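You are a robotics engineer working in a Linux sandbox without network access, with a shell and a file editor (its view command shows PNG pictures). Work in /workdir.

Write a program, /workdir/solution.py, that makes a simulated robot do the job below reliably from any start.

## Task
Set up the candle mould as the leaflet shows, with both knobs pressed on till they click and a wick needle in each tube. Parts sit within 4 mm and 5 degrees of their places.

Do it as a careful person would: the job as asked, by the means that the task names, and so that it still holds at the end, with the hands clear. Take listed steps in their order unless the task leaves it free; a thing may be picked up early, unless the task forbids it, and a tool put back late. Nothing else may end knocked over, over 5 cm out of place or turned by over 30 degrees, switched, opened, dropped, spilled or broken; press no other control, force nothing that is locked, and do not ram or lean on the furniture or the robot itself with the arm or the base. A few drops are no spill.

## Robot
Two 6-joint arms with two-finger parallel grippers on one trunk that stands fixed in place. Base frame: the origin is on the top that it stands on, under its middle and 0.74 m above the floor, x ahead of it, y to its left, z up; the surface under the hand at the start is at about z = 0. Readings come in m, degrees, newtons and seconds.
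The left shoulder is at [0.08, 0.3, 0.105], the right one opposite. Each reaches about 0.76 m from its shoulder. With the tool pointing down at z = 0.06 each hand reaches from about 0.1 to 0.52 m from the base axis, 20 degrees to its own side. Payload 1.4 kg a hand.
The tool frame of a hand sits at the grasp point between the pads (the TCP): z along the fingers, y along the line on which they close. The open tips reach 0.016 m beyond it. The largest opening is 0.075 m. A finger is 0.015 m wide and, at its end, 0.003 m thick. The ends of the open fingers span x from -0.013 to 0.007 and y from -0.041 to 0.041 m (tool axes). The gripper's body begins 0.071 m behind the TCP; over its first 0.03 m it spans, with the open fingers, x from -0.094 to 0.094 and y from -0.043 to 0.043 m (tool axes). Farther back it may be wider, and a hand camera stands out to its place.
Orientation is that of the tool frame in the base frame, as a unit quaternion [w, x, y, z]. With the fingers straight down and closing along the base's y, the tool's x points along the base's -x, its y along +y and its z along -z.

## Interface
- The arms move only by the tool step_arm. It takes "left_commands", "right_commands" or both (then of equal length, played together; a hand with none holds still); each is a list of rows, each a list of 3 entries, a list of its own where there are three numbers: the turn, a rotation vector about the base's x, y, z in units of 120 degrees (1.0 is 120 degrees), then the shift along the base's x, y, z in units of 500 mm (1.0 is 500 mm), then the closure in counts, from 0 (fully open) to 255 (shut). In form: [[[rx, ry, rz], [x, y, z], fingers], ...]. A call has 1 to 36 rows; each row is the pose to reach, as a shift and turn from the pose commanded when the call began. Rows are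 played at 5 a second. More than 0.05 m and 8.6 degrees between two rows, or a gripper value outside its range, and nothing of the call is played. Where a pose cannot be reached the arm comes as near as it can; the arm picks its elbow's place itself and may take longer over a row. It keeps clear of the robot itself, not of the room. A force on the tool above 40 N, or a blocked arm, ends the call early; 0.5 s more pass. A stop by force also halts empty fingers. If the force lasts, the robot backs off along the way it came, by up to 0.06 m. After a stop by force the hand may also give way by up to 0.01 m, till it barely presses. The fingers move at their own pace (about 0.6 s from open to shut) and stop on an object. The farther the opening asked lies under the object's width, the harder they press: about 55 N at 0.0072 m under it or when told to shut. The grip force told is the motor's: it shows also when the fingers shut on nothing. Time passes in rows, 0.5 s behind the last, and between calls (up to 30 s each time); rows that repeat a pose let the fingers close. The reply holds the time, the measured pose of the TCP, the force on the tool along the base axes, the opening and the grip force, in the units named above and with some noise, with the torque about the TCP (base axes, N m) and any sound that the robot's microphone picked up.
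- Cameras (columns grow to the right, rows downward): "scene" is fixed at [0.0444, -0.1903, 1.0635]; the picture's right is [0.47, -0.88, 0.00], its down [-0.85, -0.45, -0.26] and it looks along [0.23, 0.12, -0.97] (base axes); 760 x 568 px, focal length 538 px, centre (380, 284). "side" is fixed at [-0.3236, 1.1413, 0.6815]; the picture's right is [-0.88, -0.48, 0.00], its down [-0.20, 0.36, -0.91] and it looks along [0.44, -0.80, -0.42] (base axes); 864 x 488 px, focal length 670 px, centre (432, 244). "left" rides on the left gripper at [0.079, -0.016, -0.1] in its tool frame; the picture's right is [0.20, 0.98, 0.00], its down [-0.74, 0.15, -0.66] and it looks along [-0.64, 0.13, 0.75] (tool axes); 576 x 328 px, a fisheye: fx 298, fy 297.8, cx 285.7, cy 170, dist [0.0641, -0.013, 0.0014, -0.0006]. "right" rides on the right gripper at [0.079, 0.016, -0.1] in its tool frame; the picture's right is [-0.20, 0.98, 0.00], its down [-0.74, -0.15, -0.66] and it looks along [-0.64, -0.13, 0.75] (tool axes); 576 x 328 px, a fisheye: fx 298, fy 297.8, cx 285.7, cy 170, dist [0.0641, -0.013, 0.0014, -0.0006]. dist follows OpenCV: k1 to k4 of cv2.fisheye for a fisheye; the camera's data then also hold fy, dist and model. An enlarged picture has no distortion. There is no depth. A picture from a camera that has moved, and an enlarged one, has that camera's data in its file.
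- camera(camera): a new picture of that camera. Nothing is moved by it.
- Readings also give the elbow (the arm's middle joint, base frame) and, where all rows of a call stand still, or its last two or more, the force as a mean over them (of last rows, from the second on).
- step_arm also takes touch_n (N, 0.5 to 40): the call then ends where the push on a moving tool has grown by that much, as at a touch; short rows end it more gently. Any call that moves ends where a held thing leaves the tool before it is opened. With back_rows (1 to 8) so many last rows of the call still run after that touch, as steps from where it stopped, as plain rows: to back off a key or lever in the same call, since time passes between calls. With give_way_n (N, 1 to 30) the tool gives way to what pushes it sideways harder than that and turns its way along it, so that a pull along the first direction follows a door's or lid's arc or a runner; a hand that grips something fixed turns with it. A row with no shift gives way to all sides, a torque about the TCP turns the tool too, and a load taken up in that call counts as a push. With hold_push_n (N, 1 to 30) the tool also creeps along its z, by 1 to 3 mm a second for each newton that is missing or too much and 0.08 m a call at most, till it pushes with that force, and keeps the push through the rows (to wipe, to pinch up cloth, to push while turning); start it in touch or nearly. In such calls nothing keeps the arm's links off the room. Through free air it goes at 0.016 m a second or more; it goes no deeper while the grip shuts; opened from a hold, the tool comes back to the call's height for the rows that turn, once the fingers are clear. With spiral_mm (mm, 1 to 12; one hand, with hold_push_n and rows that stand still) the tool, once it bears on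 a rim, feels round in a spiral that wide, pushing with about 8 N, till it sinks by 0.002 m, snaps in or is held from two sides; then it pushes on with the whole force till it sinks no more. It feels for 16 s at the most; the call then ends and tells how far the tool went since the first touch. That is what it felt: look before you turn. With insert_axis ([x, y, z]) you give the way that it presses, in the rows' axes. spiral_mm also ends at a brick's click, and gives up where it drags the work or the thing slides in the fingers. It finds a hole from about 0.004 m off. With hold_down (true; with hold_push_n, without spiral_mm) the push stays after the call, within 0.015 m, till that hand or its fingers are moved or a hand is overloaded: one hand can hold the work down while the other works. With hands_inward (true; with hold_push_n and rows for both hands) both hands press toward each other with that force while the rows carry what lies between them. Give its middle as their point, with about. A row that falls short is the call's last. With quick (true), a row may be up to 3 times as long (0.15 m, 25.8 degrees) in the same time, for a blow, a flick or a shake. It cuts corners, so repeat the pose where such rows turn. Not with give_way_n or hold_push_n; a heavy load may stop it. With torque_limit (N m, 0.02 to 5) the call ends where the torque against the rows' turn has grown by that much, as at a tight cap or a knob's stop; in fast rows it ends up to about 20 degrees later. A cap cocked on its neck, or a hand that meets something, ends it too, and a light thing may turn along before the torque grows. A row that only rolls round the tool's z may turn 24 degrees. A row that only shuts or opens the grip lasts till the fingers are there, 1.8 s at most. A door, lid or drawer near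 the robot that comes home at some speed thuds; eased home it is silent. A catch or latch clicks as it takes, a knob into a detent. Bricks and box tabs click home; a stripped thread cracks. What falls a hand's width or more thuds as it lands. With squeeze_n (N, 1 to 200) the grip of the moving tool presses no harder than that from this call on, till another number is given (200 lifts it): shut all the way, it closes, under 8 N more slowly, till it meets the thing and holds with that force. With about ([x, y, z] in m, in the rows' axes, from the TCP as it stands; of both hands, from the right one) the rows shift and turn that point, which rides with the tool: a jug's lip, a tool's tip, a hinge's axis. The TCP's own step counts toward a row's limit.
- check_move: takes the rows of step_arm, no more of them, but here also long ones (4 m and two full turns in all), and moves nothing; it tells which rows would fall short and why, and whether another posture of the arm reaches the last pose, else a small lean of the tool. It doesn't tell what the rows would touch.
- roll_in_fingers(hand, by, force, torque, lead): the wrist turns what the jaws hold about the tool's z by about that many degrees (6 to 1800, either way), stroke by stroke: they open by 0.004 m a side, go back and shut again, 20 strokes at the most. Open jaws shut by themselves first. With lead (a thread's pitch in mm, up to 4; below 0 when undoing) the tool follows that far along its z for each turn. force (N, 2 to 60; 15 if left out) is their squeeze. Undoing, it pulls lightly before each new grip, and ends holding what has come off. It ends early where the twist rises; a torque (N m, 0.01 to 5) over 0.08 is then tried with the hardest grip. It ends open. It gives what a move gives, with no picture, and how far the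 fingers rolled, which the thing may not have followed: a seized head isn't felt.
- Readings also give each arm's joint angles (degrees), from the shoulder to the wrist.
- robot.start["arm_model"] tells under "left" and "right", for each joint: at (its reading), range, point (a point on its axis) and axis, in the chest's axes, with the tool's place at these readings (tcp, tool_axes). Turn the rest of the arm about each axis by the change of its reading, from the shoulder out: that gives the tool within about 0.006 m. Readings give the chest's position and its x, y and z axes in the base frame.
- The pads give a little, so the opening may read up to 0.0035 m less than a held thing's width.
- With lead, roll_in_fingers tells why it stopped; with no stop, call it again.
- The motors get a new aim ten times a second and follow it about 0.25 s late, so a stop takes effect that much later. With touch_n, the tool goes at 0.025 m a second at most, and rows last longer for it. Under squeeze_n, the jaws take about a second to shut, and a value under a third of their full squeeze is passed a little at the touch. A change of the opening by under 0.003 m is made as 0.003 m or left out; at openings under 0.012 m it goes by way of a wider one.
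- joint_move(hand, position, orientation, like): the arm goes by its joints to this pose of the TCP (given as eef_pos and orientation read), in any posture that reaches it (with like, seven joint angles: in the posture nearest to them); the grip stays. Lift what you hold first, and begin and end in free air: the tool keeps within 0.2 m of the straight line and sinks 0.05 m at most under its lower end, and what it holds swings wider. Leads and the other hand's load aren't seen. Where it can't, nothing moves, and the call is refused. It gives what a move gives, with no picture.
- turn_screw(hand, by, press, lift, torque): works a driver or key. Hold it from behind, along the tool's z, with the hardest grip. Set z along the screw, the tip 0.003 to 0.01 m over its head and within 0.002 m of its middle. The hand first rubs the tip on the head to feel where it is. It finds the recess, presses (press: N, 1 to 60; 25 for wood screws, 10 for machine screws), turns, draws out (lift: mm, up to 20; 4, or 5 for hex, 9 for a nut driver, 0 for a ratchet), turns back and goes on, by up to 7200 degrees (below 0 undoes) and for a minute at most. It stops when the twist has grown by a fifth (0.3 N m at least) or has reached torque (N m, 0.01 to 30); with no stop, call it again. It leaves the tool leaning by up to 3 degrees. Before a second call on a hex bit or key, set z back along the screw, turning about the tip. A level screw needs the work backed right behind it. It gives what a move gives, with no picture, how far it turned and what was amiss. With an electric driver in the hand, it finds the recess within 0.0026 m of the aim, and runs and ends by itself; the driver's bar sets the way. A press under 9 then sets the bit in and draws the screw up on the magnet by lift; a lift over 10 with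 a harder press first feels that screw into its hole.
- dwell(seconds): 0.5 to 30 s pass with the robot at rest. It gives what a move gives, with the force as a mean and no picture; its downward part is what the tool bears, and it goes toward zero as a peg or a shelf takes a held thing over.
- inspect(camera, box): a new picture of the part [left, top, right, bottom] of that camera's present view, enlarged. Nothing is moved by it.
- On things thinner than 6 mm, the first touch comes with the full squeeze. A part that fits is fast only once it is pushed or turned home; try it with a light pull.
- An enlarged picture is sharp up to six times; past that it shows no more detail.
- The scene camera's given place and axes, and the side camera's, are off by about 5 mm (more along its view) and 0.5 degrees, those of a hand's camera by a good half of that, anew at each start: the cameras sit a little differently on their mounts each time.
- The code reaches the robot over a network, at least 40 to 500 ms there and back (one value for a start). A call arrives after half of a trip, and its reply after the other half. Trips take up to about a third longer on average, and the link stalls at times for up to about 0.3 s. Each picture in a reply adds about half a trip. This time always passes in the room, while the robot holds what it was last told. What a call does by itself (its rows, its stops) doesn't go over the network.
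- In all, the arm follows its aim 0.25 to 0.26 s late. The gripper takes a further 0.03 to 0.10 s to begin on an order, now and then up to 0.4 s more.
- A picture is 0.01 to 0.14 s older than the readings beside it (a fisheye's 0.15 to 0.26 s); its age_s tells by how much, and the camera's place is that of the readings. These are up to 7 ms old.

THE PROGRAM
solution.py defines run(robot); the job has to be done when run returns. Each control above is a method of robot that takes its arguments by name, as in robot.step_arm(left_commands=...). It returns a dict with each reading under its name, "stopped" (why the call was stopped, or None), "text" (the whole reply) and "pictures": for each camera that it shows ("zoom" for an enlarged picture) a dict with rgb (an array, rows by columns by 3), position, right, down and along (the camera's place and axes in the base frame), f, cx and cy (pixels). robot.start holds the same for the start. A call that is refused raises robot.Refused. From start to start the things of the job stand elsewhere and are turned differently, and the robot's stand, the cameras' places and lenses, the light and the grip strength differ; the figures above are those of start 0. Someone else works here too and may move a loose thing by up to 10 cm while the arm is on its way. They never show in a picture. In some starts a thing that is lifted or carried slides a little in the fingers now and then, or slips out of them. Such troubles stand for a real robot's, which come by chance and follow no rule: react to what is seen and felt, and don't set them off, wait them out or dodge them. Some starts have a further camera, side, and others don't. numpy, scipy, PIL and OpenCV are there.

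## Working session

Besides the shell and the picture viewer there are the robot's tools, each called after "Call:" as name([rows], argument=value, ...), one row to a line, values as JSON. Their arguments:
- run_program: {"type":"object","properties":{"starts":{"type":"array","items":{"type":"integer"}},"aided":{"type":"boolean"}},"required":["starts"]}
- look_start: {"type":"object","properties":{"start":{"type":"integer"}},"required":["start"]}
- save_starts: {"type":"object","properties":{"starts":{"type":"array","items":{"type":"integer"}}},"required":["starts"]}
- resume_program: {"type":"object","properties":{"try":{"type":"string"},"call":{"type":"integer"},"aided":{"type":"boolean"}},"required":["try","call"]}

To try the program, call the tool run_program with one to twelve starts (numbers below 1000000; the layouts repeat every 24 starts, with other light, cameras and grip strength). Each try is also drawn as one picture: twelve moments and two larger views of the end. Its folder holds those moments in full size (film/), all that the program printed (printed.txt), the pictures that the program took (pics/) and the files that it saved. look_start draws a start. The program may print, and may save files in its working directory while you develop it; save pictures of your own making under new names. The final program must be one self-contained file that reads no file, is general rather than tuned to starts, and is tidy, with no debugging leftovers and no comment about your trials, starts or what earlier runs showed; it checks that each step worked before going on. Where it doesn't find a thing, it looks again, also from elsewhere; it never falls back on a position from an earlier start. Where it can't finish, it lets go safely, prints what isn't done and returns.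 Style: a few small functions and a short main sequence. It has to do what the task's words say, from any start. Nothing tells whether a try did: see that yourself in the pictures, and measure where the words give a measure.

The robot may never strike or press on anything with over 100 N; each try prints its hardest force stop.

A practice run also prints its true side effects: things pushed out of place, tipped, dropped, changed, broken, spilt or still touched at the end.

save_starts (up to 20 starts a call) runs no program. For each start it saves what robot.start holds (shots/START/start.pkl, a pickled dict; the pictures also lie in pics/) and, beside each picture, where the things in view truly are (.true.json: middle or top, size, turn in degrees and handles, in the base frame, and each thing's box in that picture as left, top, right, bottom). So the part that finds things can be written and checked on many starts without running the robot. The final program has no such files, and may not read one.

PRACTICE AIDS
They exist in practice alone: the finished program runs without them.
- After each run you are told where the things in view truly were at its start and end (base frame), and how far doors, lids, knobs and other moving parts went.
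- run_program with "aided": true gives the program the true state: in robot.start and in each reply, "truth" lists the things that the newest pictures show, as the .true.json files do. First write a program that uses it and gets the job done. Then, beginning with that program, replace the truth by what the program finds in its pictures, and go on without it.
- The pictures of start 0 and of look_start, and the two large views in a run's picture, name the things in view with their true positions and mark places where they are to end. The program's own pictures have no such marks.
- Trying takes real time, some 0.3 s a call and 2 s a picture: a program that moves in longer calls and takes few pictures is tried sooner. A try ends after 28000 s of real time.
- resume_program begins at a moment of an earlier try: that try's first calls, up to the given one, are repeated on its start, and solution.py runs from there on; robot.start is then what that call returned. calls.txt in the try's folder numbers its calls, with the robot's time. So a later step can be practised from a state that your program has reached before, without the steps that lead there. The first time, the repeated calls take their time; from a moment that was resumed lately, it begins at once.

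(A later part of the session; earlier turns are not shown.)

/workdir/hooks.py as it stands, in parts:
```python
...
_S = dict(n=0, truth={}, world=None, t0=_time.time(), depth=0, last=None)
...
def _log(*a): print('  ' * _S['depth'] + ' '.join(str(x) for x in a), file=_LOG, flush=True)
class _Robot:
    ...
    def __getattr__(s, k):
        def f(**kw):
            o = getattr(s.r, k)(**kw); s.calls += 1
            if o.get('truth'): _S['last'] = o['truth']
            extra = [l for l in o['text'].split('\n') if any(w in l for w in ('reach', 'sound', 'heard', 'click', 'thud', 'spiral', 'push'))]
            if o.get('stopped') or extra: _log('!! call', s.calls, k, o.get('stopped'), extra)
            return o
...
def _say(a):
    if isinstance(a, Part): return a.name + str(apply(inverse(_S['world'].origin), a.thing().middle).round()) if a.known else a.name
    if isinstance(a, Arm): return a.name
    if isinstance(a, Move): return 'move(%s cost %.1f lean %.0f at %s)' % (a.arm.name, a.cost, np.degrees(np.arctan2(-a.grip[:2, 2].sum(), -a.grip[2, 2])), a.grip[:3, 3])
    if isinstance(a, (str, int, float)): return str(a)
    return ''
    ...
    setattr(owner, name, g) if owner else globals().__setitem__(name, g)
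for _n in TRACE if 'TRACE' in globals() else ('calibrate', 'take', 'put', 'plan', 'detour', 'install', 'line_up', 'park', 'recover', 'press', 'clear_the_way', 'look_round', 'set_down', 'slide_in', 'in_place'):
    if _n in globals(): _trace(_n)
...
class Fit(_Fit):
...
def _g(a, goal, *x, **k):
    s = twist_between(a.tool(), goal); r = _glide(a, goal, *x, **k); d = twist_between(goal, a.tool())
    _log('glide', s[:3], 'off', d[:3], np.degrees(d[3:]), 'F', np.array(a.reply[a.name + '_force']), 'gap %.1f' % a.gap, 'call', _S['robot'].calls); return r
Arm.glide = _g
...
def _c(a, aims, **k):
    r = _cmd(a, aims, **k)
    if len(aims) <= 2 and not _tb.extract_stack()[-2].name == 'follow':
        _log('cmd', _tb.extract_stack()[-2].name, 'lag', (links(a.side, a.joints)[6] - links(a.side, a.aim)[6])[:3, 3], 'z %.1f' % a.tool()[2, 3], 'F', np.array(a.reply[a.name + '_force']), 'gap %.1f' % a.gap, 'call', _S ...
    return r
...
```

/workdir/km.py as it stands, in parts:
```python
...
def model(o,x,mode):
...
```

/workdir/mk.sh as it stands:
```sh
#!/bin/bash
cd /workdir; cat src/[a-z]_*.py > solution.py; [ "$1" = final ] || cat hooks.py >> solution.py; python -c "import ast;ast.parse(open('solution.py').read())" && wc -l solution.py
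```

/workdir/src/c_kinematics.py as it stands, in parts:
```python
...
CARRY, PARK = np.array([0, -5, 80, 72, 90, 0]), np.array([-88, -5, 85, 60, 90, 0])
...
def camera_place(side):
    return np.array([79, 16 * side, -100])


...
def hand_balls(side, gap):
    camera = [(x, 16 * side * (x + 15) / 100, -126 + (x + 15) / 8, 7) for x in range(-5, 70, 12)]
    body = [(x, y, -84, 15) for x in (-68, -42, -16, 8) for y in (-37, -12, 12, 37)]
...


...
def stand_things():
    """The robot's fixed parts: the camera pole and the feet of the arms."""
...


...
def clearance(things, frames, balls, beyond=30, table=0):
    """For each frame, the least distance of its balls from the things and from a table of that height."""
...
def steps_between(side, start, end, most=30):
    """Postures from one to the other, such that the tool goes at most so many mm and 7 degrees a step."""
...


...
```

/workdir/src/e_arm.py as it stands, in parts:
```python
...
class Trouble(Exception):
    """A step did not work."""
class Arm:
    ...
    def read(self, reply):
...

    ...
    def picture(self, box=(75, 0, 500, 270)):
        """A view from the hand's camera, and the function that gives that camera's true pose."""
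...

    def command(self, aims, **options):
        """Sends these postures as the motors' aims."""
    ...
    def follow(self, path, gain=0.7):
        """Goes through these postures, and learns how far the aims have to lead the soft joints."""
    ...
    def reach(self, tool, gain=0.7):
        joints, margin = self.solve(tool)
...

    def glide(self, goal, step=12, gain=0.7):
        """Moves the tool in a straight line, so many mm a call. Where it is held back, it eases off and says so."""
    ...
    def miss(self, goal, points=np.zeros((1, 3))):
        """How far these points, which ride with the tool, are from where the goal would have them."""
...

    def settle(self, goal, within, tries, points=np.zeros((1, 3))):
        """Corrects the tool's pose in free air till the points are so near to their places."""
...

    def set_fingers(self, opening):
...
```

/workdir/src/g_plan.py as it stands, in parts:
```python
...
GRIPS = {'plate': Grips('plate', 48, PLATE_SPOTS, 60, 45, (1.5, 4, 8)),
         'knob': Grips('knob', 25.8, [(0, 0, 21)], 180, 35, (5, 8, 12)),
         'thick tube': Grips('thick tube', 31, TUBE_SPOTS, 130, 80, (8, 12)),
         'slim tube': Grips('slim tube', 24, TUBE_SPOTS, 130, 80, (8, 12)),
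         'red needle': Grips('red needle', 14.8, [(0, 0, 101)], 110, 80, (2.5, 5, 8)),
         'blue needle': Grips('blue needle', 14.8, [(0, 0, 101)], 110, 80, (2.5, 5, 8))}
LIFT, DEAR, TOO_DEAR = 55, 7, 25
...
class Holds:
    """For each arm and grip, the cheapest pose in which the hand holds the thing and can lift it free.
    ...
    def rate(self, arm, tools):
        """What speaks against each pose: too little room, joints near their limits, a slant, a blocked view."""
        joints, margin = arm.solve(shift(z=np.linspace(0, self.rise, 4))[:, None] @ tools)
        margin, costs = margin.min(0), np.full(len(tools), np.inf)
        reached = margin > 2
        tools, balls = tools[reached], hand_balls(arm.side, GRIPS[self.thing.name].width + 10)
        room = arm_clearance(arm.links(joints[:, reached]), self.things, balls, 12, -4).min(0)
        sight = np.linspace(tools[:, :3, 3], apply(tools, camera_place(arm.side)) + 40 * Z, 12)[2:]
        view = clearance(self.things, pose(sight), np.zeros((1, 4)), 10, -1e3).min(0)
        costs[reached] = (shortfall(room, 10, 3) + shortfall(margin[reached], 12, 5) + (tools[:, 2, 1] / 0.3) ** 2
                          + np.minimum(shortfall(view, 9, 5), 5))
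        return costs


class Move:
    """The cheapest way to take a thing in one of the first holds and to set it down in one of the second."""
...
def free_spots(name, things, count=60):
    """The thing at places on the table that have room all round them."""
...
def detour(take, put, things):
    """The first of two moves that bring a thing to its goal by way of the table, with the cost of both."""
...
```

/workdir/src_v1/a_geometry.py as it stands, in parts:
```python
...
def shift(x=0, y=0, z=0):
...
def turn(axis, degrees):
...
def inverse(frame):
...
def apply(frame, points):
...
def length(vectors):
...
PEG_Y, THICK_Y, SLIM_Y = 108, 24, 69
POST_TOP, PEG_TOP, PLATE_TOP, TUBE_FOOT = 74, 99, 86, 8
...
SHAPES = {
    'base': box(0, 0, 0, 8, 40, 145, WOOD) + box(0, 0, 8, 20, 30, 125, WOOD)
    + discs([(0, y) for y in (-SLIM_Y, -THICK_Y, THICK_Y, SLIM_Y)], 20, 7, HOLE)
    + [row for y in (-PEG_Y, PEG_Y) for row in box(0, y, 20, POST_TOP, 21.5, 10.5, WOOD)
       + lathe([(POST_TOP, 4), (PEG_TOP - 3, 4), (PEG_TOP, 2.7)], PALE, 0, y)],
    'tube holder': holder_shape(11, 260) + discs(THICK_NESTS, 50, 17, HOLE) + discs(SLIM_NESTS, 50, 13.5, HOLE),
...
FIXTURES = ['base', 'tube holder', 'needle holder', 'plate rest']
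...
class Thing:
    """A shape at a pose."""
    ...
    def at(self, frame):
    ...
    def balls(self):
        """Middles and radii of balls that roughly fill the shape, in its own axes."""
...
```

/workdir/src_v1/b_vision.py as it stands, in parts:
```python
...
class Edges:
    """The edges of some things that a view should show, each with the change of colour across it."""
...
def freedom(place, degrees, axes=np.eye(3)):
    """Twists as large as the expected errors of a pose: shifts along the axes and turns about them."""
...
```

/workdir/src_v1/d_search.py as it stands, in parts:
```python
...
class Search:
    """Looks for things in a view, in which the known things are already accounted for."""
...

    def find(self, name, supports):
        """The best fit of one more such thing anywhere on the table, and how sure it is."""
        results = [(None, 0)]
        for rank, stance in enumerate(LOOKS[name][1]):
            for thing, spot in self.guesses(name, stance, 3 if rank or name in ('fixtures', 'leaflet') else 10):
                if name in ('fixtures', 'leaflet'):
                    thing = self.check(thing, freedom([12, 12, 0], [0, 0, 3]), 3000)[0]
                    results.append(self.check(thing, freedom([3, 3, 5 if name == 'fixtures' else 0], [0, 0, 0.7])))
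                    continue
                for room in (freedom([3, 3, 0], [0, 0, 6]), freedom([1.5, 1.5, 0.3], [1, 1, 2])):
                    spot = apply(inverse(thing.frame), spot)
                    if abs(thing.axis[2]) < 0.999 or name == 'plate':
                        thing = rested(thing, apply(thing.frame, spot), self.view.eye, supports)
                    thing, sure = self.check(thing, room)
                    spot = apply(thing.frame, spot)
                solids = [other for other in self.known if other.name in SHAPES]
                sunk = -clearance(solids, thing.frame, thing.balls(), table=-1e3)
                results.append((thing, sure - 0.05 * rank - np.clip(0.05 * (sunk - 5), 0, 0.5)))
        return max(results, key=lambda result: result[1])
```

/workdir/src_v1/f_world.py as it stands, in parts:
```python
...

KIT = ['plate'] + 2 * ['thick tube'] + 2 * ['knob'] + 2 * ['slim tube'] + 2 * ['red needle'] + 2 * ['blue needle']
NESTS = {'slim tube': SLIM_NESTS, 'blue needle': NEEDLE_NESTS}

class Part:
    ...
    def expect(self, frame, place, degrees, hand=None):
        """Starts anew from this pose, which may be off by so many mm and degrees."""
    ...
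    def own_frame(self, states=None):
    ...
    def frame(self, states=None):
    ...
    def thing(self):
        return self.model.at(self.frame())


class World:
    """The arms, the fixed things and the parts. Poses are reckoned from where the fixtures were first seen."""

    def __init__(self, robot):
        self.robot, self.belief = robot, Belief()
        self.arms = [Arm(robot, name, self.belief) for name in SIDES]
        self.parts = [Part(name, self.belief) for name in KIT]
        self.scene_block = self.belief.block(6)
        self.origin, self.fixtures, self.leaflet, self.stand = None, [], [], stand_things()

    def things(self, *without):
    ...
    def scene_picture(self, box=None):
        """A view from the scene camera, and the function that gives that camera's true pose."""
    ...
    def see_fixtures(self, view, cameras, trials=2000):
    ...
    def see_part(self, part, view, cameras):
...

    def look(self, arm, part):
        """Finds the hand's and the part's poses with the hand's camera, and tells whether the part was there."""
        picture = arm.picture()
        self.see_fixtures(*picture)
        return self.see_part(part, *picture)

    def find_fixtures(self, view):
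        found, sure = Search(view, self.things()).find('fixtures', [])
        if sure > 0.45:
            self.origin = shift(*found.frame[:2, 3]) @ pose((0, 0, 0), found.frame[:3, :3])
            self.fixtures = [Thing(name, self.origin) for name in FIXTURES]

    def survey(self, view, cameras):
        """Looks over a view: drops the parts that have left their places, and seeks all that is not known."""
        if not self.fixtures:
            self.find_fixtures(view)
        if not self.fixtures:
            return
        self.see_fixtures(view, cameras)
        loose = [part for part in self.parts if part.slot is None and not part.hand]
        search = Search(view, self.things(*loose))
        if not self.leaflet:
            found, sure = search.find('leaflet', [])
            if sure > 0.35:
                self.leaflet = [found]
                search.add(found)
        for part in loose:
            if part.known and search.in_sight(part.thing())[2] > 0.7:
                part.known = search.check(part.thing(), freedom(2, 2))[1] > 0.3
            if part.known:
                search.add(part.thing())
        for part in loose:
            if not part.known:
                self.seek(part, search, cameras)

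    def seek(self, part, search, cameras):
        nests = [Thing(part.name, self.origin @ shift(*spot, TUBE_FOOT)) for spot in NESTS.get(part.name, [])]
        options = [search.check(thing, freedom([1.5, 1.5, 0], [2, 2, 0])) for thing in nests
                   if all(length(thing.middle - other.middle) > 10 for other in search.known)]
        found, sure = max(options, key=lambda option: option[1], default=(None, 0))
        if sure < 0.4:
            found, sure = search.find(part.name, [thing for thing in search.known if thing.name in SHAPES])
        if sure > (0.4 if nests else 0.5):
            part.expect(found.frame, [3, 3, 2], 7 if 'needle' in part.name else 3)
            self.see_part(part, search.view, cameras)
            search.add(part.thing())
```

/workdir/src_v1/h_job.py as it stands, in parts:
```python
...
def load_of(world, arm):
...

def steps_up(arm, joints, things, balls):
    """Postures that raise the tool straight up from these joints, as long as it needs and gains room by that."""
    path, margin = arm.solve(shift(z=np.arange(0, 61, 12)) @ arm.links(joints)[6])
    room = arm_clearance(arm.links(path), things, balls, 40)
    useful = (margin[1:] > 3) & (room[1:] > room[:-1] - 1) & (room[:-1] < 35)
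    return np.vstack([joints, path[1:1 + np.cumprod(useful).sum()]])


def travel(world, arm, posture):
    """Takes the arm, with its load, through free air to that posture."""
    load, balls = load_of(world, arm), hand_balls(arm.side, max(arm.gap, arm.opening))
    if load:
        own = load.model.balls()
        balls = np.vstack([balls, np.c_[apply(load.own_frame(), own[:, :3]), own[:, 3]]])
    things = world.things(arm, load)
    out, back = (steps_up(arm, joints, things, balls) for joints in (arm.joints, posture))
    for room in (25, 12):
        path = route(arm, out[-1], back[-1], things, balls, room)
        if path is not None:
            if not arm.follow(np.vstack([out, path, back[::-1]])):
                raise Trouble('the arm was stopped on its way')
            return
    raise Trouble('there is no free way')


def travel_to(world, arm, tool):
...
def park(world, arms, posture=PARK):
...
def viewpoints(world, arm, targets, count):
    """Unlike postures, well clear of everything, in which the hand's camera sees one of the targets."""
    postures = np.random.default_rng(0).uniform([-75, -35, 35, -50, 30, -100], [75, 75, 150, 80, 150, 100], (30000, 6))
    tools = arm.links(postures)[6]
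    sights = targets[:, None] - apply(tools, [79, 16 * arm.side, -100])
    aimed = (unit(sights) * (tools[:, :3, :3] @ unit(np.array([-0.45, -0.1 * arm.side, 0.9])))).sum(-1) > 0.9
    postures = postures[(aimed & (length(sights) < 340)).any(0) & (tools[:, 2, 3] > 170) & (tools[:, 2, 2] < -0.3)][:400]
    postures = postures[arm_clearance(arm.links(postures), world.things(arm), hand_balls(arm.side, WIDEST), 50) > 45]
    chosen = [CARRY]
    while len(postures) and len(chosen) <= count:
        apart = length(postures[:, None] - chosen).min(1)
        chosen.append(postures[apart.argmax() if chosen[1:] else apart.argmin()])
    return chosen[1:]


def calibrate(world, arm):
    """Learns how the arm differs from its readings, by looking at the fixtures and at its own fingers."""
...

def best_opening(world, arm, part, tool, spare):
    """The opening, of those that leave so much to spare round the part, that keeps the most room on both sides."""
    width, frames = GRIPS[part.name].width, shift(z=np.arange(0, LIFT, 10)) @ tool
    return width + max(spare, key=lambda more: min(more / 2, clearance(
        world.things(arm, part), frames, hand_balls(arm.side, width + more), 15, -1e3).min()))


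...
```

```bash
cd /workdir && python - <<'EOF'
p='src/h_job.py';s=open(p).read()
head=s[s.index("def steps_up"):s.index("def best_opening")]
head=head.replace('''            if not arm.follow(np.vstack([out, path, back[::-1]])):
                raise Trouble('the arm was stopped on its way')
            return
''','''            return arm.follow(np.vstack([out, path, back[::-1]]))
''').replace("load, balls = load_of(world, arm), hand_balls","load, balls = world.load(arm), hand_balls").replace("apply(tools, [79, 16 * arm.side, -100])","apply(tools, camera_place(arm.side))")
open('src/h_travel.py','w').write('''

# ---------------------------------------------------------------- getting about

'''+head.rstrip()+'\n')
import os;os.remove(p)
open('src/i_job.py','w').write('''

# ---------------------------------------------------------------- handling a part

def best_opening(world, arm, part, tool, spare):
    """The opening, of those that leave so much to spare round the part, that keeps the most room on both sides."""
    width, frames = GRIPS[part.name].width, shift(z=np.arange(0, LIFT, 10)) @ tool
    return width + max(spare, key=lambda more: min(more / 2, clearance(
        world.things(arm, part), frames, hand_balls(arm.side, width + more), 15, -1e3).min()))


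def grips(arm, part):
    return -5 < arm.gap - GRIPS[part.name].width < 2


def take(world, part, move):
    """Comes over the part, looks where it truly lies, grips it and lifts it."""
    arm, relative = move.arm, inverse(move.start.frame) @ move.tool
    arm.set_fingers(best_opening(world, arm, part, move.tool, (8, 11, 14, 18, 24)))
    travel_to(world, arm, shift(z=LIFT) @ move.tool)
    for height in (LIFT, 22):
        arm.glide(shift(z=height) @ part.frame() @ relative, 20)
        world.confirm(arm, part, height < LIFT)
        if part.offset(move.start)[0] > 9 or part.offset(move.start)[1] > 9:
            raise Trouble(f'the {part.name} does not lie as planned')
    tool = part.frame() @ relative
    arm.settle(shift(z=22) @ tool, 1.5, 3)
    arm.glide(tool, 6)
    arm.settle(tool, 1, 2)
    arm.set_fingers(0)
    if not grips(arm, part):
        raise Trouble(f'the fingers missed the {part.name}')
    part.expect(inverse(move.grip), [2, 0.7, 2], [1.5, 3, 1.5], arm)
    if not arm.glide(shift(z=move.rise) @ tool):
        part.expect(part.frame(), 3, 3)
        raise Trouble(f'the {part.name} does not come free')


def line_up(world, part, goal, within):
    """Brings the held part to a pose in free air, looking again after each correction."""
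    arm, ends = part.hand, np.array([[0, PEG_Y, 0], [0, -PEG_Y, 0]] if part.name == 'plate' else [0 * Z, 30 * Z])
    arm.glide(goal @ inverse(part.own_frame()))
    for _ in range(5):
        world.check_load(part)
        tool, points = goal @ inverse(part.own_frame()), apply(part.own_frame(), ends)
        if arm.miss(tool, points) < within:
            return
        arm.settle(tool, 0.8 * within, 5, points)


def press(arm):
    """Pushes straight down till something clicks."""
    for force in (15, 22, 30):
        arm.command(np.array([arm.aim] * 30), hold_push_n=force, insert_axis=[0, 0, -1])
        arm.aim = arm.joints + arm.lead
        if 'click' in arm.reply['text']:
            return True
    return False


def lower(world, part, goal, entry):
    """Lines the held part up over its goal and slides it down to there from the height of entry."""
    arm, tight = part.hand, entry and part.name in ('plate', 'knob')
    line_up(world, part, shift(z=entry + 5) @ goal, 1 if tight else 2)
    tool = goal @ inverse(part.own_frame())
    if not tight or arm.glide(shift(z=entry - 7) @ tool, 2.5, 0.5):
        arm.glide(shift(z=-4) @ tool, 6, 0.3)
    if (arm.tool() - tool)[2, 3] > (6 if part.name == 'knob' else 4):
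        arm.glide(shift(z=entry + 12) @ tool)
        raise Trouble(f'the {part.name} did not go down')
    arm.reach(arm.tool(), 0)


def put(world, part, target):
    """Carries the held part to the target, lets go there and looks how it has come to rest."""
    arm = part.hand
    world.check_load(part)
    holds = Holds([arm], target, world.things(part, *world.arms), held=inverse(part.own_frame()))
    if holds.cheapest > 2 * TOO_DEAR:
        raise Trouble(f'the {part.name} cannot be set down as it is held')
    goal, entry = holds.tools[0, 0] @ part.own_frame(), ENTRY[part.name] if target in world.slots else 0
    travel_to(world, arm, shift(z=holds.rise) @ holds.tools[0, 0])
    world.check_load(part)
    lower(world, part, goal, entry)
    if entry and part.name == 'knob':
        press(arm)
    part.expect(goal, 2, 2)
    tool = arm.tool()
    arm.set_fingers(best_opening(world, arm, part, tool, (8, 11, 14)))
    arm.glide(shift(z=22) @ tool, 8)
    world.confirm(arm, part)
    arm.glide(shift(z=LIFT) @ tool, 20)
    world.confirm(arm, part, True)
    if entry:
        if part.offset(target)[0] > 3 or part.offset(target)[1] > 4:
            raise Trouble(f'the {part.name} does not sit right')
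        part.slot = target


def spot_aside(world, part):
    """A free place on the table where the part can be set down as it is held."""
    things = world.things(part, *world.arms) + world.slots
    options = [Holds([part.hand], spot, things, held=inverse(part.own_frame())) for spot in free_spots(part.name, things)]
    if not options:
        raise Trouble('there is no free place')
    return min(options, key=lambda holds: holds.cheapest).thing


def carry(world, part, move):
    """Makes one move. A part that cannot be put where it was meant to go is set aside."""
    park(world, [arm for arm in world.arms if arm is not move.arm])
    take(world, part, move)
    for attempt in range(5):
        try:
            return put(world, part, move.target if attempt < 3 else spot_aside(world, part))
        except Trouble as trouble:
            if not part.hand or not grips(move.arm, part) or attempt == 4:
                raise
            print(trouble)


# ---------------------------------------------------------------- the job

def move_aside(world, part):
    things = world.things(part, *world.arms)
    take_holds = Holds(world.arms, part.thing(), things)
    slot = next(slot for slot in world.open_slots() if slot.name == part.name)
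    return detour(take_holds, Holds(world.arms, slot, world.fixtures + world.leaflet + world.stand), things + world.slots)


def move_home(world, part, slot):
    """The move that takes the part to the slot or, where that is much easier, first to a place on the table."""
    things = world.things(part, *world.arms)
    take_holds, put_holds = Holds(world.arms, part.thing(), things), Holds(world.arms, slot, things)
    move = Move(take_holds, put_holds)
    if move.cost > take_holds.cheapest + put_holds.cheapest + DEAR:
        other = detour(take_holds, put_holds, things + world.slots)
        if other and other.cost + 2 < move.cost:
            return other
    return move


def shut_in(world, part, slot):
    """Whether the part lies in the slot's way or would be much harder to take once the slot is filled."""
    room = clearance([slot], part.frame(), part.model.balls(), 150, -1e3)
    if part.name == slot.name or room > 100:
        return False
    things = world.things(part, *world.arms)
    now, later = (Holds(world.arms, part.thing(), others).cheapest for others in (things, things + [slot]))
    return now < TOO_DEAR and (room < 5 or later > now + DEAR)


def next_move(world, slot):
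    """The part to move next so as to fill the slot, and its move."""
    loose = [part for part in world.loose() if part.known]
    for part in loose:
        if shut_in(world, part, slot) and (move := move_aside(world, part)):
            return part, move
    options = [(part, move_home(world, part, slot)) for part in loose if part.name == slot.name]
    if not options:
        raise Trouble(f'no {slot.name} is found')
    part, move = min(options, key=lambda option: option[1].cost)
    if move.cost > 2 * TOO_DEAR:
        raise Trouble(f'there is no way to hold the {slot.name}')
    return part, move


def look_round(world):
    """Surveys the table with the arms out of the way, and again from elsewhere while something is missing."""
    for posture in (PARK, CARRY):
        park(world, world.arms, posture)
        world.survey(*world.scene_picture())
        if all(part.known for part in world.parts):
            break
    park(world, world.arms)


def let_go(world):
    """Opens any shut hand and takes it up from the table."""
    for arm in world.arms:
        if part := world.load(arm):
            part.hand, part.known = None, False
        if not arm.opening:
            arm.set_fingers(arm.gap + 12)


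def run(robot):
    world = World(robot)
    for arm in world.arms:
        arm.follow(np.vstack([steps_between(arm.side, arm.joints, CARRY), steps_between(arm.side, CARRY, PARK)]))
    look_round(world)
    for arm in world.arms:
        calibrate(world, arm)
    troubles = 0
    while world.open_slots() and troubles < 6:
        try:
            carry(world, *next_move(world, world.open_slots()[0]))
        except Trouble as trouble:
            print(trouble)
            troubles += 1
            let_go(world)
            look_round(world)
    park(world, world.arms)
''')

p='src/f_world.py';s=open(p).read()
s=s.replace('''KIT = ['plate'] + 2 * ['thick tube'] + 2 * ['knob'] + 2 * ['slim tube'] + 2 * ['red needle'] + 2 * ['blue needle']
''','''# the leaflet's steps in their order: the kind of part and its place on the base (y, z)
STEPS = [('plate', 0, POST_TOP)] + [(name, sign * y, z) for name, y, z in (
    ('knob', PEG_Y, PLATE_TOP), ('thick tube', THICK_Y, TUBE_FOOT), ('slim tube', SLIM_Y, TUBE_FOOT),
    ('red needle', THICK_Y, TUBE_FOOT + 33), ('blue needle', SLIM_Y, TUBE_FOOT + 33)) for sign in (1, -1)]
# how far each kind of part slides down into its place
ENTRY = {'plate': PEG_TOP - POST_TOP, 'knob': PEG_TOP - PLATE_TOP, 'thick tube': PLATE_TOP - TUBE_FOOT,
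         'slim tube': PLATE_TOP - TUBE_FOOT, 'red needle': 85, 'blue needle': 85}
KIT = ['plate'] + 2 * ['thick tube'] + 2 * ['knob'] + 2 * ['slim tube'] + 2 * ['red needle'] + 2 * ['blue needle']
''')
s=s.replace('''        return self.model.at(self.frame())

''','''        return self.model.at(self.frame())

    def offset(self, other):
        """By how many mm and degrees the part is off the other's pose, turns that make no difference aside."""
        own = self.thing()
        axes = [2, 1] if self.name == 'plate' else [2]
        agreement = (own.frame[:3, axes] * other.frame[:3, axes]).sum(0)
        return length(own.middle - other.middle), np.degrees(np.arccos(min(agreement[0], *abs(agreement), 1)))

''')
s=s.replace('''        self.origin, self.fixtures, self.leaflet, self.stand = None, [], [], stand_things()
''','''        self.origin, self.fixtures, self.slots, self.leaflet, self.stand = None, [], [], [], stand_things()
        self.misses = []

    def load(self, arm):
        return next((part for part in self.parts if part.hand is arm), None)

    def loose(self):
        return [part for part in self.parts if not part.slot and not part.hand]

    def open_slots(self):
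        return [slot for slot in self.slots if all(part.slot is not slot for part in self.parts)]
''')
s=s.replace(s[s.index("    def look(self, arm, part)"):s.index("    def find_fixtures")],'''    def confirm(self, arm, part, again=False):
        """Finds the pose of a resting part with the hand's camera, unless the part is hidden from it."""
        view, cameras = arm.picture()
        self.see_fixtures(view, cameras)
        shown, whole = (len(Edges(view, [part.thing()], others, 3).points) for others in (self.things(part), []))
        if shown < 0.35 * whole or (again and self.see_part(part, view, cameras)):
            return
        for scale in (1, 3):
            part.expect(part.frame(), [3 * scale, 3 * scale, 2 * scale], 3 * scale)
            if self.see_part(part, view, cameras):
                return
        self.misses.append(part.thing())
        part.known = False
        self.seek(part, Search(view, self.things()), cameras)
        raise Trouble(f'the {part.name} is not where it was')

    def check_load(self, part):
        """Finds how the part lies in the fingers, also after it has slid or swung in them."""
        arm = part.hand
        view, cameras = arm.picture()
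        self.see_fixtures(view, cameras)
        part.expect(part.own_frame(), [2, 0.7, 2], [1.5, 3, 1.5], arm)
        if self.see_part(part, view, cameras):
            return
        tool = arm.tool()
        frames = tool @ turn(1, np.arange(-90, 91, 15)) @ part.own_frame()
        fits = [Fit(view, [part.model.at(frame)], self.things(part), freedom([8, 0.5, 8], [1, 6, 1], tool[:3, :3]),
                    tool[:3, 3], part.model.spacing) for frame in frames]
        best = np.argmax([fit.quality * min(fit.seen, 100) for fit in fits])
        before = part.own_frame()
        part.expect(inverse(tool) @ fits[best].motion @ frames[best], [2, 0.7, 2], [1.5, 3, 1.5], arm)
        if not self.see_part(part, view, cameras):
            part.expect(before, [2, 0.7, 2], [1.5, 3, 1.5], arm)
            raise Trouble(f'the {part.name} is not seen in the hand')

''')
s=s.replace('''            self.fixtures = [Thing(name, self.origin) for name in FIXTURES]
''','''            self.fixtures = [Thing(name, self.origin) for name in FIXTURES]
            self.slots = [Thing(name, self.origin @ shift(0, y, z)) for name, y, z in STEPS]
''')
s=s.replace("loose = [part for part in self.parts if part.slot is None and not part.hand]\n        search","loose = sorted(self.loose(), key=lambda part: KIT.index(part.name))\n        search")
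s=s.replace("search.find(part.name, [thing for thing in search.known if thing.name in SHAPES])","search.find(part.name, [thing for thing in search.known if thing.name in SHAPES], self.misses)")
s=s.replace("[3, 3, 2], 7 if 'needle' in part.name else 3)","[3, 3, 1], [1.5, 1.5, 3])")
open(p,'w').write(s)
p='src/d_search.py';s=open(p).read()
s=s.replace('''    def find(self, name, supports):
        """The best fit of one more such thing anywhere on the table, and how sure it is."""''','''    def find(self, name, supports, misses=()):
        """The best fit of one more such thing on the table, and how sure it is; less so where one was missed."""''')
s=s.replace('''                results.append((thing, sure - 0.05 * rank - np.clip(0.05 * (sunk - 5), 0, 0.5)))''','''                missed = sum(miss.name == name and length(miss.middle - thing.middle) < 15 for miss in misses)
                results.append((thing, sure - 0.05 * rank - 0.1 * missed - np.clip(0.05 * (sunk - 5), 0, 0.5)))''')
open(p,'w').write(s)

p='hooks.py';s=open(p).read()
s=s.replace("('calibrate', 'take', 'put', 'plan', 'detour', 'install', 'line_up', 'park', 'recover', 'press', 'clear_the_way', 'look_round', 'set_down', 'slide_in', 'in_place')","('calibrate', 'take', 'put', 'move_home', 'move_aside', 'detour', 'line_up', 'lower', 'let_go', 'press', 'look_round', 'spot_aside', 'carry')")
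s=s.replace("    if isinstance(a, Arm): return a.name\n","    if isinstance(a, Arm): return a.name\n    if isinstance(a, Thing): return 'to' + str(apply(inverse(_S['world'].origin), a.middle).round())\n")
s=s.replace("-a.grip[2, 2])), a.grip[:3, 3])","-a.grip[2, 2])), a.grip[:3, 3]) + _say(a.target)")
s=s.replace("_log('glide', s[:3], 'off'","_log('glide' if r else 'GLIDE HELD', s[:3], 'off'")
s=s.replace("if len(aims) <= 2 and not _tb.extract_stack()[-2].name == 'follow':","if not _tb.extract_stack()[-2].name == 'follow':")
s=s.replace("            if o.get('stopped') or extra:","            if 'hold_push_n' in kw: _log(o['text'], list(o))\n            if o.get('stopped') or extra:")
open(p,'w').write(s)
EOF
./mk.sh
```

```text
1590 solution.py
```

Call:
run_program(starts=[1], aided=true)

```text
start 1: the program ran to its end; ended at 517 s after 327 calls; force stops 1, the hardest at 40 N; side effects: none; picture: runs/015_start1/film.png
truly, at the start (base frame, m): rack plate middle [0.149, -0.117, 0.006], turned 120.0 degrees; slim mould tube middle [0.308, 0.192, 0.067], turned -90.0 degrees; blue wick needle middle [0.346, -0.33, 0.062], turned -90.0 degrees; slim mould tube middle [0.308, 0.128, 0.067], turned -90.0 degrees; blue wick needle middle [0.346, -0.394, 0.062], turned -90.0 degrees; thick mould tube middle [0.216, 0.194, 0.016], turned -18.0 degrees; red wick needle middle [0.183, -0.427, 0.011], turned -107.0 degrees; thick mould tube middle [0.279, 0.075, 0.015], turned -98.0 degrees; red wick needle middle [0.291, -0.531, 0.011], turned 80.0 degrees; black knob middle [0.42, -0.089, 0.015], turned -10.0 degrees; black knob middle [0.382, -0.24, 0.015], turned -151.0 degrees; candle mould leaflet middle [0.588, -0.234, 0.133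], turned -80.0 degrees
truly, at the end (base frame, m): rack plate middle [0.33, -0.099, 0.081], turned 90.0 degrees; slim mould tube middle [0.308, 0.192, 0.067], turned -90.0 degrees; blue wick needle middle [0.346, -0.33, 0.062], turned -90.0 degrees; slim mould tube middle [0.308, 0.128, 0.067], turned -90.0 degrees; blue wick needle middle [0.346, -0.394, 0.062], turned -90.0 degrees; thick mould tube middle [0.216, 0.194, 0.016], turned -18.0 degrees; red wick needle middle [0.183, -0.427, 0.011], turned -107.0 degrees; thick mould tube middle [0.279, 0.075, 0.015], turned -98.0 degrees; red wick needle middle [0.291, -0.531, 0.011], turned 80.0 degrees; black knob middle [0.33, 0.008, 0.102], turned -47.0 degrees; black knob middle [0.382, -0.24, 0.015], turned -151.0 degrees
the right arm was stopped: stopped in row 2 (right hand): the force on the tool passed its limit at 40 N (the readings are from after the stop); the commanded pose is now the measured one
the knob does not come free
the knob does not come free
the knob does not come free
the knob does not come free
the knob does not come free
```

```bash
cd /workdir && awk '/> carry/{f=1} f' runs/015_start1/log.txt | cut -c1-190 | grep -v "left_\|chest\|elbow\|joint angles" | head -130
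```

```text
> carry  plate[-180.  -17.    6.] move(right cost 2.8 lean 20 at [-0.   6.8 19.9])to[ 0.  0. 80.] call 39 t56
  > take  plate[-180.  -17.    6.] move(right cost 2.8 lean 20 at [-0.   6.8 19.9])to[ 0.  0. 80.] call 39 t56
    cmd set_fingers lag [ 0.3  0.9 -0.2] z 269.5 F [0.4 0.3 0. ] gap 71.9 call 40
    glide [-1.9 -0.5 -2.9] off [0.1 0.  1.5] [-0.2 -0.2 -0. ] F [-0.3 -0.7 -0.6] gap 71.9 call 43
    v10 fixtures  ok q0.64 len1204 moved [-0.2  1.5  1.2] [0.5 0.1 0. ] 
    v10 part plate ok q0.98 len1035 moved [0.8 0.2 0.3] [-0.4 -0.3 -0. ] err [ 0.4 -0.1  0.3] true [-180.  -17.    6.] yaw 120.0 tilt 0
    glide [  0.9  -1.3 -35.1] off [-0.6  2.  -0.4] [-0.   0.1  0.1] F [-0.3 -0.4  1.2] gap 71.9 call 47
    v11 fixtures  ok q0.59 len764 moved [-0.3 -0.2  0.1] [-0.  0.  0.] 
    v11 part plate ok q0.99 len1048 moved [ 0.1  0.2 -0.1] [-0.   0.1 -0.1] err [ 0.3 -0.   0.4] true [-180.  -17.    6.] yaw 120.0 tilt 0
    glide [  0.3   1.1 -20.4] off [ 0.6  0.3 -0.2] [-0.   0.1 -0.2] F [-0.8 -1.1  1.5] gap 71.9 call 56
    cmd set_fingers lag [-1.1  0.7  0.1] z 19.0 F [-0.4 -0.2 -0.2] gap 47.3 call 57
    glide [ 0.   0.1 56.2] off [ 0.8  0.8 -0.7] [ 0.1 -0.2  0.1] F [-0.3 -0.4 -0.8] gap 47.3 call 62
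  > put  plate[-179.  -16.   61.] to[ 0.  0. 80.] call 62 t67
    v12 fixtures  ok q0.63 len1094 moved [-0.2  0.4  0. ] [ 0.  -0.   0.1] 
    v12 part plate ok q0.91 len886 moved [-0.5 -0.3  1.3] [ 0.1 -0.   0.1] err [-0.5  0.9 -0. ] true [-179.  -17.   62.] yaw 121.0 tilt 0
    v13 fixtures  ok q0.57 len507 moved [-0.1  0.2  0.2] [0. 0. 0.] 
    v13 part plate ok q0.95 len1004 moved [ 0.3 -0.1 -0. ] [-0.  -0.2 -0.1] err [-0.6 -0.4  0.1] true [ -1.  -1. 142.] yaw 90.0 tilt 1
    > lower  plate[ -2.  -1. 142.]  25 call 67 t71
      > line_up  plate[ -2.  -1. 142.]  1 call 67 t71
        glide [  1.7   1.4 -32. ] off [ 0.5 -1.4 -0.3] [-0.1 -0.2 -0.1] F [ 0.   0.7 -0.9] gap 47.3 call 70
        v14 fixtures  ok q0.64 len809 moved [-0.3  0.5 -0.2] [-0.   0.   0.1] 
        v14 part plate ok q0.92 len997 moved [-0.3 -0.2 -0.1] [ 0.  -0.1 -0.1] err [-0.1  0.1  0.4] true [  0.  -1. 109.] yaw 90.0 tilt 0
        v15 fixtures  ok q0.62 len802 moved [-0.3  0.2 -0. ] [-0.  0.  0.] 
        v15 part plate ok q0.92 len991 moved [-0.2 -0.   0.1] [-0.1  0.1  0.1] err [-0.6 -1.   0.1] true [  1.   1. 109.] yaw 90.0 tilt 0
        v16 fixtures  ok q0.65 len787 moved [ 0.  0. -0.] [ 0. -0. -0.] 
        v16 part plate ok q0.93 len1000 moved [ 0.5  0.  -0.2] [ 0.   0.1 -0. ] err [-0.1 -0.2  0.4] true [  1.   1. 109.] yaw 90.0 tilt 0
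        v17 fixtures  ok q0.63 len815 moved [ 0.1 -0.1 -0.1] [-0. -0. -0.] 
        v17 part plate ok q0.92 len1000 moved [-0.2  0.3  0.4] [ 0. -0.  0.] err [-0.3  0.5 -0.1] true [  0.  -1. 111.] yaw 90.0 tilt 0
        v18 fixtures  ok q0.62 len798 moved [-0.   0.1 -0. ] [ 0. -0.  0.] 
        v18 part plate ok q0.93 len1000 moved [-0.  -0.1 -0.1] [-0. -0. -0.] err [-0.8 -0.1 -0.1] true [  1.   0. 110.] yaw 90.0 tilt 0
      glide [ -0.2   0.1 -11.7] off [-0.5  0.7 -0.2] [ 0.1 -0.  -0.1] F [1.9 1.3 0.1] gap 47.3 call 103
      glide [  0.5  -0.7 -21.8] off [-0.8  0.9  4.9] [-0.1  0.   0.1] F [0.8 0.2 5.6] gap 47.3 call 107
    cmd set_fingers lag [-0.4 -0.4  2.5] z 93.7 F [-1.  -0.1  0.5] gap 62.1 call 109
    glide [ 0.4 -0.4 22. ] off [-0.2  0.1  0.2] [-0.1  0.   0.2] F [-1.9 -0.2 -0.5] gap 62.1 call 112
    v19 fixtures  ok q0.78 len1581 moved [ 0.2 -0.1  0.1] [ 0.1 -0.  -0. ] 
    v19 part plate ok q0.97 len1036 moved [-0.5  0.   1.1] [ 0.1 -0.3 -0.1] err [-0.5  0.   0.2] true [ 0.  0. 81.] yaw 90.0 tilt 0
    glide [ 0.  -0.  32.7] off [ 1.1 -0.6  3.7] [ 0.2 -0.4 -0. ] F [ 0.2  0.2 -0.6] gap 62.1 call 116
    v20 fixtures  ok q0.81 len1649 moved [-0.  -0.1 -0.1] [ 0.  0. -0.] 
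    v20 part plate ok q0.98 len1017 moved [0.  0.  0.1] [-0.  0. -0.] err [-0.5 -0.   0.3] true [ 0.  0. 81.] yaw 90.0 tilt 0
> move_home  knob[90. 10. 15.] to[  0. 108. 101.] call 118 t95
  = move(right cost 0.8 lean 20 at [ 4.6  0.  27.8])to[  0. 108. 101.]
> move_home  knob[  52. -140.   15.] to[  0. 108. 101.] call 118 t96
  > detour    call 118 t96
    = move(right cost 1.4 lean 0 at [ 2.  0. 32.])to[-117. -165.   15.]
  = move(right cost 1.4 lean 0 at [ 2.  0. 32.])to[-117. -165.   15.]
> carry  knob[90. 10. 15.] move(right cost 0.8 lean 20 at [ 4.6  0.  27.8])to[  0. 108. 101.] call 118 t100
  > take  knob[90. 10. 15.] move(right cost 0.8 lean 20 at [ 4.6  0.  27.8])to[  0. 108. 101.] call 118 t100
    cmd set_fingers lag [ 0.2 -0.4 -0.3] z 152.4 F [-0.1 -0.3  0.2] gap 49.3 call 119
    glide [ 0.4 -2.4 -6.9] off [-0.3  1.9  0.9] [ 0.2 -0.   0.1] F [0.2 0.2 1.2] gap 49.3 call 121
    v21 fixtures  ok q0.71 len704 moved [-1.1  0.6 -0.5] [-0.1  0.2  0.1] 
    v21 part knob ok q0.96 len217 moved [-0.3  0.2 -0.3] [ 0.   0.1 -0. ] err [-1.3 -0.4 -0.2] true [91. 11. 15.] yaw -10.0 tilt 0
    glide [  1.1  -2.2 -33.8] off [-0.9 -0.4 -0.2] [ 0.   0.  -0.2] F [0.5 0.9 0.4] gap 49.3 call 125
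    v22 fixtures  ok q0.75 len778 moved [-0.8 -0.  -0.2] [-0.1  0.1  0. ] 
    v22 part knob ok q0.97 len190 moved [ 0.1  0.4 -0.4] [-0.   0.1 -0. ] err [-1.3  0.2 -0.6] true [91. 11. 15.] yaw -10.0 tilt 0
    glide [ -1.3   0.2 -21.3] off [-0.4 -0.9 -1.6] [-0.3  0.4  0. ] F [-1.2 -0.4 -0.5] gap 49.3 call 134
    cmd set_fingers lag [0.2 0.4 0.6] z 25.7 F [ 1.1 -0.1  0.1] gap 24.6 call 137
    glide [-0.5 -0.  56.5] off [-0.7 -0.1  0.5] [ 0.  -0.   0.1] F [ 0.2  0.7 -0.2] gap 24.6 call 142
  > put  knob[89. 11. 70.] to[  0. 108. 101.] call 142 t109
    v23 fixtures  ok q0.75 len1039 moved [-0.1 -0.6 -0.5] [-0.   0.1 -0.1] 
    v23 part knob ok q0.91 len137 moved [0.2 1.4 1.5] [ 0.3 -0.7 -0. ] err [-0.7  1.8 -1.2] true [90. 10. 72.] yaw -10.0 tilt 1
    v24 fixtures  ok q0.78 len1694 moved [ 0.1 -0.2  0.1] [ 0.  0. -0.] 
    v24 part knob ok q0.88 len136 moved [-0.5 -0.1  0.1] [-0.5 -0.  -0. ] err [ 0.6  0.8 -0.5] true [ -2. 108. 158.] yaw -46.0 tilt 1
    > lower  knob[ -1. 109. 158.]  13 call 147 t113
      > line_up  knob[ -1. 109. 158.]  1 call 147 t113
        glide [  1.4  -0.8 -38.5] off [-0.9  1.3 -0.3] [ 0.  -0.2  0.2] F [0.5 0.4 0.9] gap 24.6 call 151
        v25 fixtures  ok q0.78 len1695 moved [-0.3  0.   0. ] [-0.  0.  0.] 
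        v25 part knob ok q0.93 len137 moved [0.4 0.1 0.4] [ 0.1 -0.4 -0. ] err [1.1 0.3 0.1] true [ -2. 109. 119.] yaw -46.0 tilt 1
        v26 fixtures  ok q0.78 len1715 moved [-0.2  0.   0.1] [0. 0. 0.] 
        v26 part knob ok q0.93 len138 moved [-0.3  0.  -0.5] [ 0.1  0.  -0. ] err [ 1.1  0.6 -0. ] true [ -2. 108. 119.] yaw -46.0 tilt 1
        v27 fixtures  ok q0.78 len1691 moved [-0.1  0.1 -0.1] [-0.  0.  0.] 
        v27 part knob ok q0.94 len137 moved [ 0.1 -0.2  0.6] [-0.1  0.   0. ] err [0.  1.  0.1] true [  1. 107. 119.] yaw -46.0 tilt 0
        v28 fixtures  ok q0.76 len1701 moved [ 0.2 -0.3  0. ] [-0.  -0.  -0.1] 
        v28 part knob ok q0.93 len137 moved [ 0.  -0.2 -0.3] [-0.  -0.1  0. ] err [-0.2  0.4 -0.1] true [  0. 107. 118.] yaw -46.0 tilt 0
        v29 fixtures  ok q0.78 len1707 moved [ 0.1 -0.  -0. ] [ 0. -0. -0.] 
        v29 part knob ok q0.94 len137 moved [-0.1  0.   0.1] [ 0.1  0.1 -0. ] err [0.1 0.7 0.1] true [  0. 107. 119.] yaw -46.0 tilt 0
      glide [ -0.1   0.3 -12.1] off [ 1.5 -0.1  0.7] [ 0.1 -0.5 -0. ] F [-2.2 -2.2 -1.7] gap 24.6 call 177
      glide [ -1.5   0.1 -10.7] off [0.7 0.7 6.1] [ 0.5 -0.7  0.1] F [-1.2 -0.4  2.3] gap 24.6 call 179
    > press right call 180 t127
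      time_s: 260.0
right_eef_pos: [0.3359, -0.0098, 0.1068]
right_orientation: [0.147, -0.371, 0.915, 0.064]
right_force: [-2.3, -3.3, 14.7]
right_mean force: [-1.3, -2.05, 12.42]
right_moment: [-0.16, -0.02, -0.03]
right_finger_gap: 0.0246
right_gripper_force: 58.9
right joints allow a turn about the tool's z of: [120.0, -120.0]
      !! call 181 step_arm None ['heard: snap']
      time_s: 261.8
right_eef_pos: [0.3359, -0.0097, 0.1068]
right_orientation: [0.147, -0.371, 0.915, 0.064]
right_force: [-3.2, -2.2, 15.6]
right_mean force: [-2.58, -3.27, 15.64]
right_moment: [-0.03, -0.07, -0.02]
right_finger_gap: 0.0246
right_gripper_force: 59.1
right joints allow a turn about the tool's z of: [120.0, -120.0]
      cmd press lag [1.1 1.9 0.3] z 111.9 F [-3.2 -2.2 15.6] gap 24.6 call 182
      time_s: 267.2
right_eef_pos: [0.3364, -0.0096, 0.106]
right_orientation: [0.159, -0.37, 0.912, 0.069]
right_force: [-4.6, -5.7, 22.3]
right_mean force: [-4.49, -4.87, 21.03]
right_moment: [-0.12, -0.19, 0.05]
right_finger_gap: 0.0246
right_gripper_force: 58.6
right joints allow a turn about the tool's z of: [120.0, -120.0]
      time_s: 269.2
right_eef_pos: [0.3373, -0.0105, 0.1062]
right_orientation: [0.159, -0.37, 0.913, 0.069]
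right_force: [-4.4, -7.3, 22.3]
right_mean force: [-5.69, -5.71, 22.37]
right_moment: [-0.04, -0.21, -0.01]
right_finger_gap: 0.0246
right_gripper_force: 58.2
right joints allow a turn about the tool's z of: [120.0, -120.0]
      cmd press lag [3.  0.4 3.4] z 112.0 F [-4.4 -7.3 22.3] gap 24.6 call 184
      time_s: 274.6
right_eef_pos: [0.3364, -0.0098, 0.1006]
right_orientation: [0.167, -0.37, 0.911, 0.072]
right_force: [-9.0, -9.3, 29.2]
right_mean force: [-7.43, -7.82, 28.28]
right_moment: [0.07, -0.22, -0.02]
right_finger_gap: 0.0246
right_gripper_force: 59.1
right joints allow a turn about the tool's z of: [120.0, -120.0]
      time_s: 276.5
right_eef_pos: [0.3361, -0.0097, 0.1004]
right_orientation: [0.167, -0.37, 0.911, 0.072]
right_force: [-8.0, -9.5, 29.1]
```

```bash
cd /workdir && awk '/time_s: 276.5/{f=1} f' runs/015_start1/log.txt | cut -c1-250 | grep -v "left_\|chest\|elbow\|joint angles" | head -34; grep -m1 -A22 "time_s: 260.0" runs/015_start1/log.txt | tail -8 | cut -c1-700
```

```text
      time_s: 276.5
right_eef_pos: [0.3361, -0.0097, 0.1004]
right_orientation: [0.167, -0.37, 0.911, 0.072]
right_force: [-8.0, -9.5, 29.1]
right_mean force: [-8.58, -9.01, 29.84]
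right_moment: [0.05, -0.21, 0.01]
right_finger_gap: 0.0246
right_gripper_force: 58.8
right joints allow a turn about the tool's z of: [120.0, -120.0]
      cmd press lag [ 0.5  2.  -1.7] z 106.6 F [-8.  -9.5 29.1] gap 24.6 call 186
    !! call 187 step_arm stopped in row 2 (right hand): the force on the tool passed its limit at 40 N (the readings are from after the stop); the commanded pose is now the measured one []
    TROUBLE the right arm was stopped: stopped in row 2 (right hand): the force on the tool passed its limit at 40 N (the readings are from after the stop); the commanded pose is now the measured one
  TROUBLE the right arm was stopped: stopped in row 2 (right hand): the force on the tool passed its limit at 40 N (the readings are from after the stop); the commanded pose is now the measured one
> let_go  call 187 t136
> look_round  call 187 t136
  > survey    call 193 t140
    v30 fixtures  ok q0.77 len2943 moved [ 0. -0. -0.] [0. 0. 0.] 
> move_home  knob[  0. 108. 101.] to[  0. 108. 101.] call 193 t146
  = move(left cost 0.7 lean 20 at [ 4.6  0.  27.8])to[  0. 108. 101.]
> move_home  knob[  52. -140.   15.] to[  0. 108. 101.] call 193 t147
  > detour    call 193 t148
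    = move(right cost 6.6 lean 0 at [ 2.  0. 32.])to[-117. -165.   15.]
  = move(right cost 6.6 lean 0 at [ 2.  0. 32.])to[-117. -165.   15.]
> carry  knob[  0. 108. 101.] move(left cost 0.7 lean 20 at [ 4.6  0.  27.8])to[  0. 108. 101.] call 193 t151
  > take  knob[  0. 108. 101.] move(left cost 0.7 lean 20 at [ 4.6  0.  27.8])to[  0. 108. 101.] call 193 t151
    cmd set_fingers lag [ 1.3 -1.2  2. ] z 266.0 F [ 0.2 -0.1 -0.5] gap 49.9 call 194
    glide [-4.4  0.  -1.5] off [ 2.6 -0.2  0.1] [-0.2  0.  -0.1] F [ 1.3 -0.1  0.8] gap 49.9 call 197
    v31 fixtures  ok q0.72 len1982 moved [ 0.8 -0.4  0.4] [-0.1 -0.1  0. ] 
    v31 part knob ok q0.96 len197 moved [ 1.4 -0.3  0.9] [0.1 0.1 0. ] err [ 0.4 -0.3 -0.1] true [  1. 108. 102.] yaw -45.0 tilt 0
    glide [ -1.    0.9 -32.2] off [-1.5  0.2 -0.4] [ 0.3  0.1 -0.2] F [ 1.  -1.   0.7] gap 49.9 call 201
    v32 fixtures  ok q0.75 len1906 moved [-0.8 -0.6 -0.1] [ 0.1  0.1 -0.1] 
    v32 part knob ok q0.93 len209 moved [0.  0.3 0.3] [-0.1 -0.   0. ] err [ 0.4 -0.3  0.3] true [  1. 108. 102.] yaw -45.0 tilt 0
    glide [  0.7   0.2 -21.6] off [ 1.1  0.6 -0.2] [-0.2 -0.2  0.1] F [-1.3  1.  -1.7] gap 49.9 call 209
    cmd set_fingers lag [ 0.6 -0.9  2.9] z 115.9 F [0.3 0.4 0. ] gap 24.4 call 212
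right_finger_gap: 0.0246
right_gripper_force: 58.9
right_joint angles: [46.3, 20.8, 0.0, 83.6, 57.1, 90.2, 2.1]
right_elbow: [0.139, -0.2179, 0.3519]
right joints allow a turn about the tool's z of: [120.0, -120.0]
chest position: [-0.0, -0.0001, 0.1051]
chest axes: [[1.0, 0.0, 0.0002], [0.0, 1.0, 0.0], [-0.0002, 0.0, 1.0]]
heard: snap ['stopped', 'text', 'time_s', 'left_eef_pos', 'left_orientation', 'left_force', 'left_mean force', 'left_moment', 'left_finger_gap', 'left_gripper_force', 'left_joint angles', 'left_elbow', 'right_eef_pos', 'right_orientation', 'right_force', 'right_mean force', 'right_moment', 'right_finger_gap', 'right_gripper_force', 'right_joint angles', 'right_elbow', "right joints allow a turn about the tool's z of", 'chest position', 'chest axes', 'heard', 'truth', 'pictures']
```

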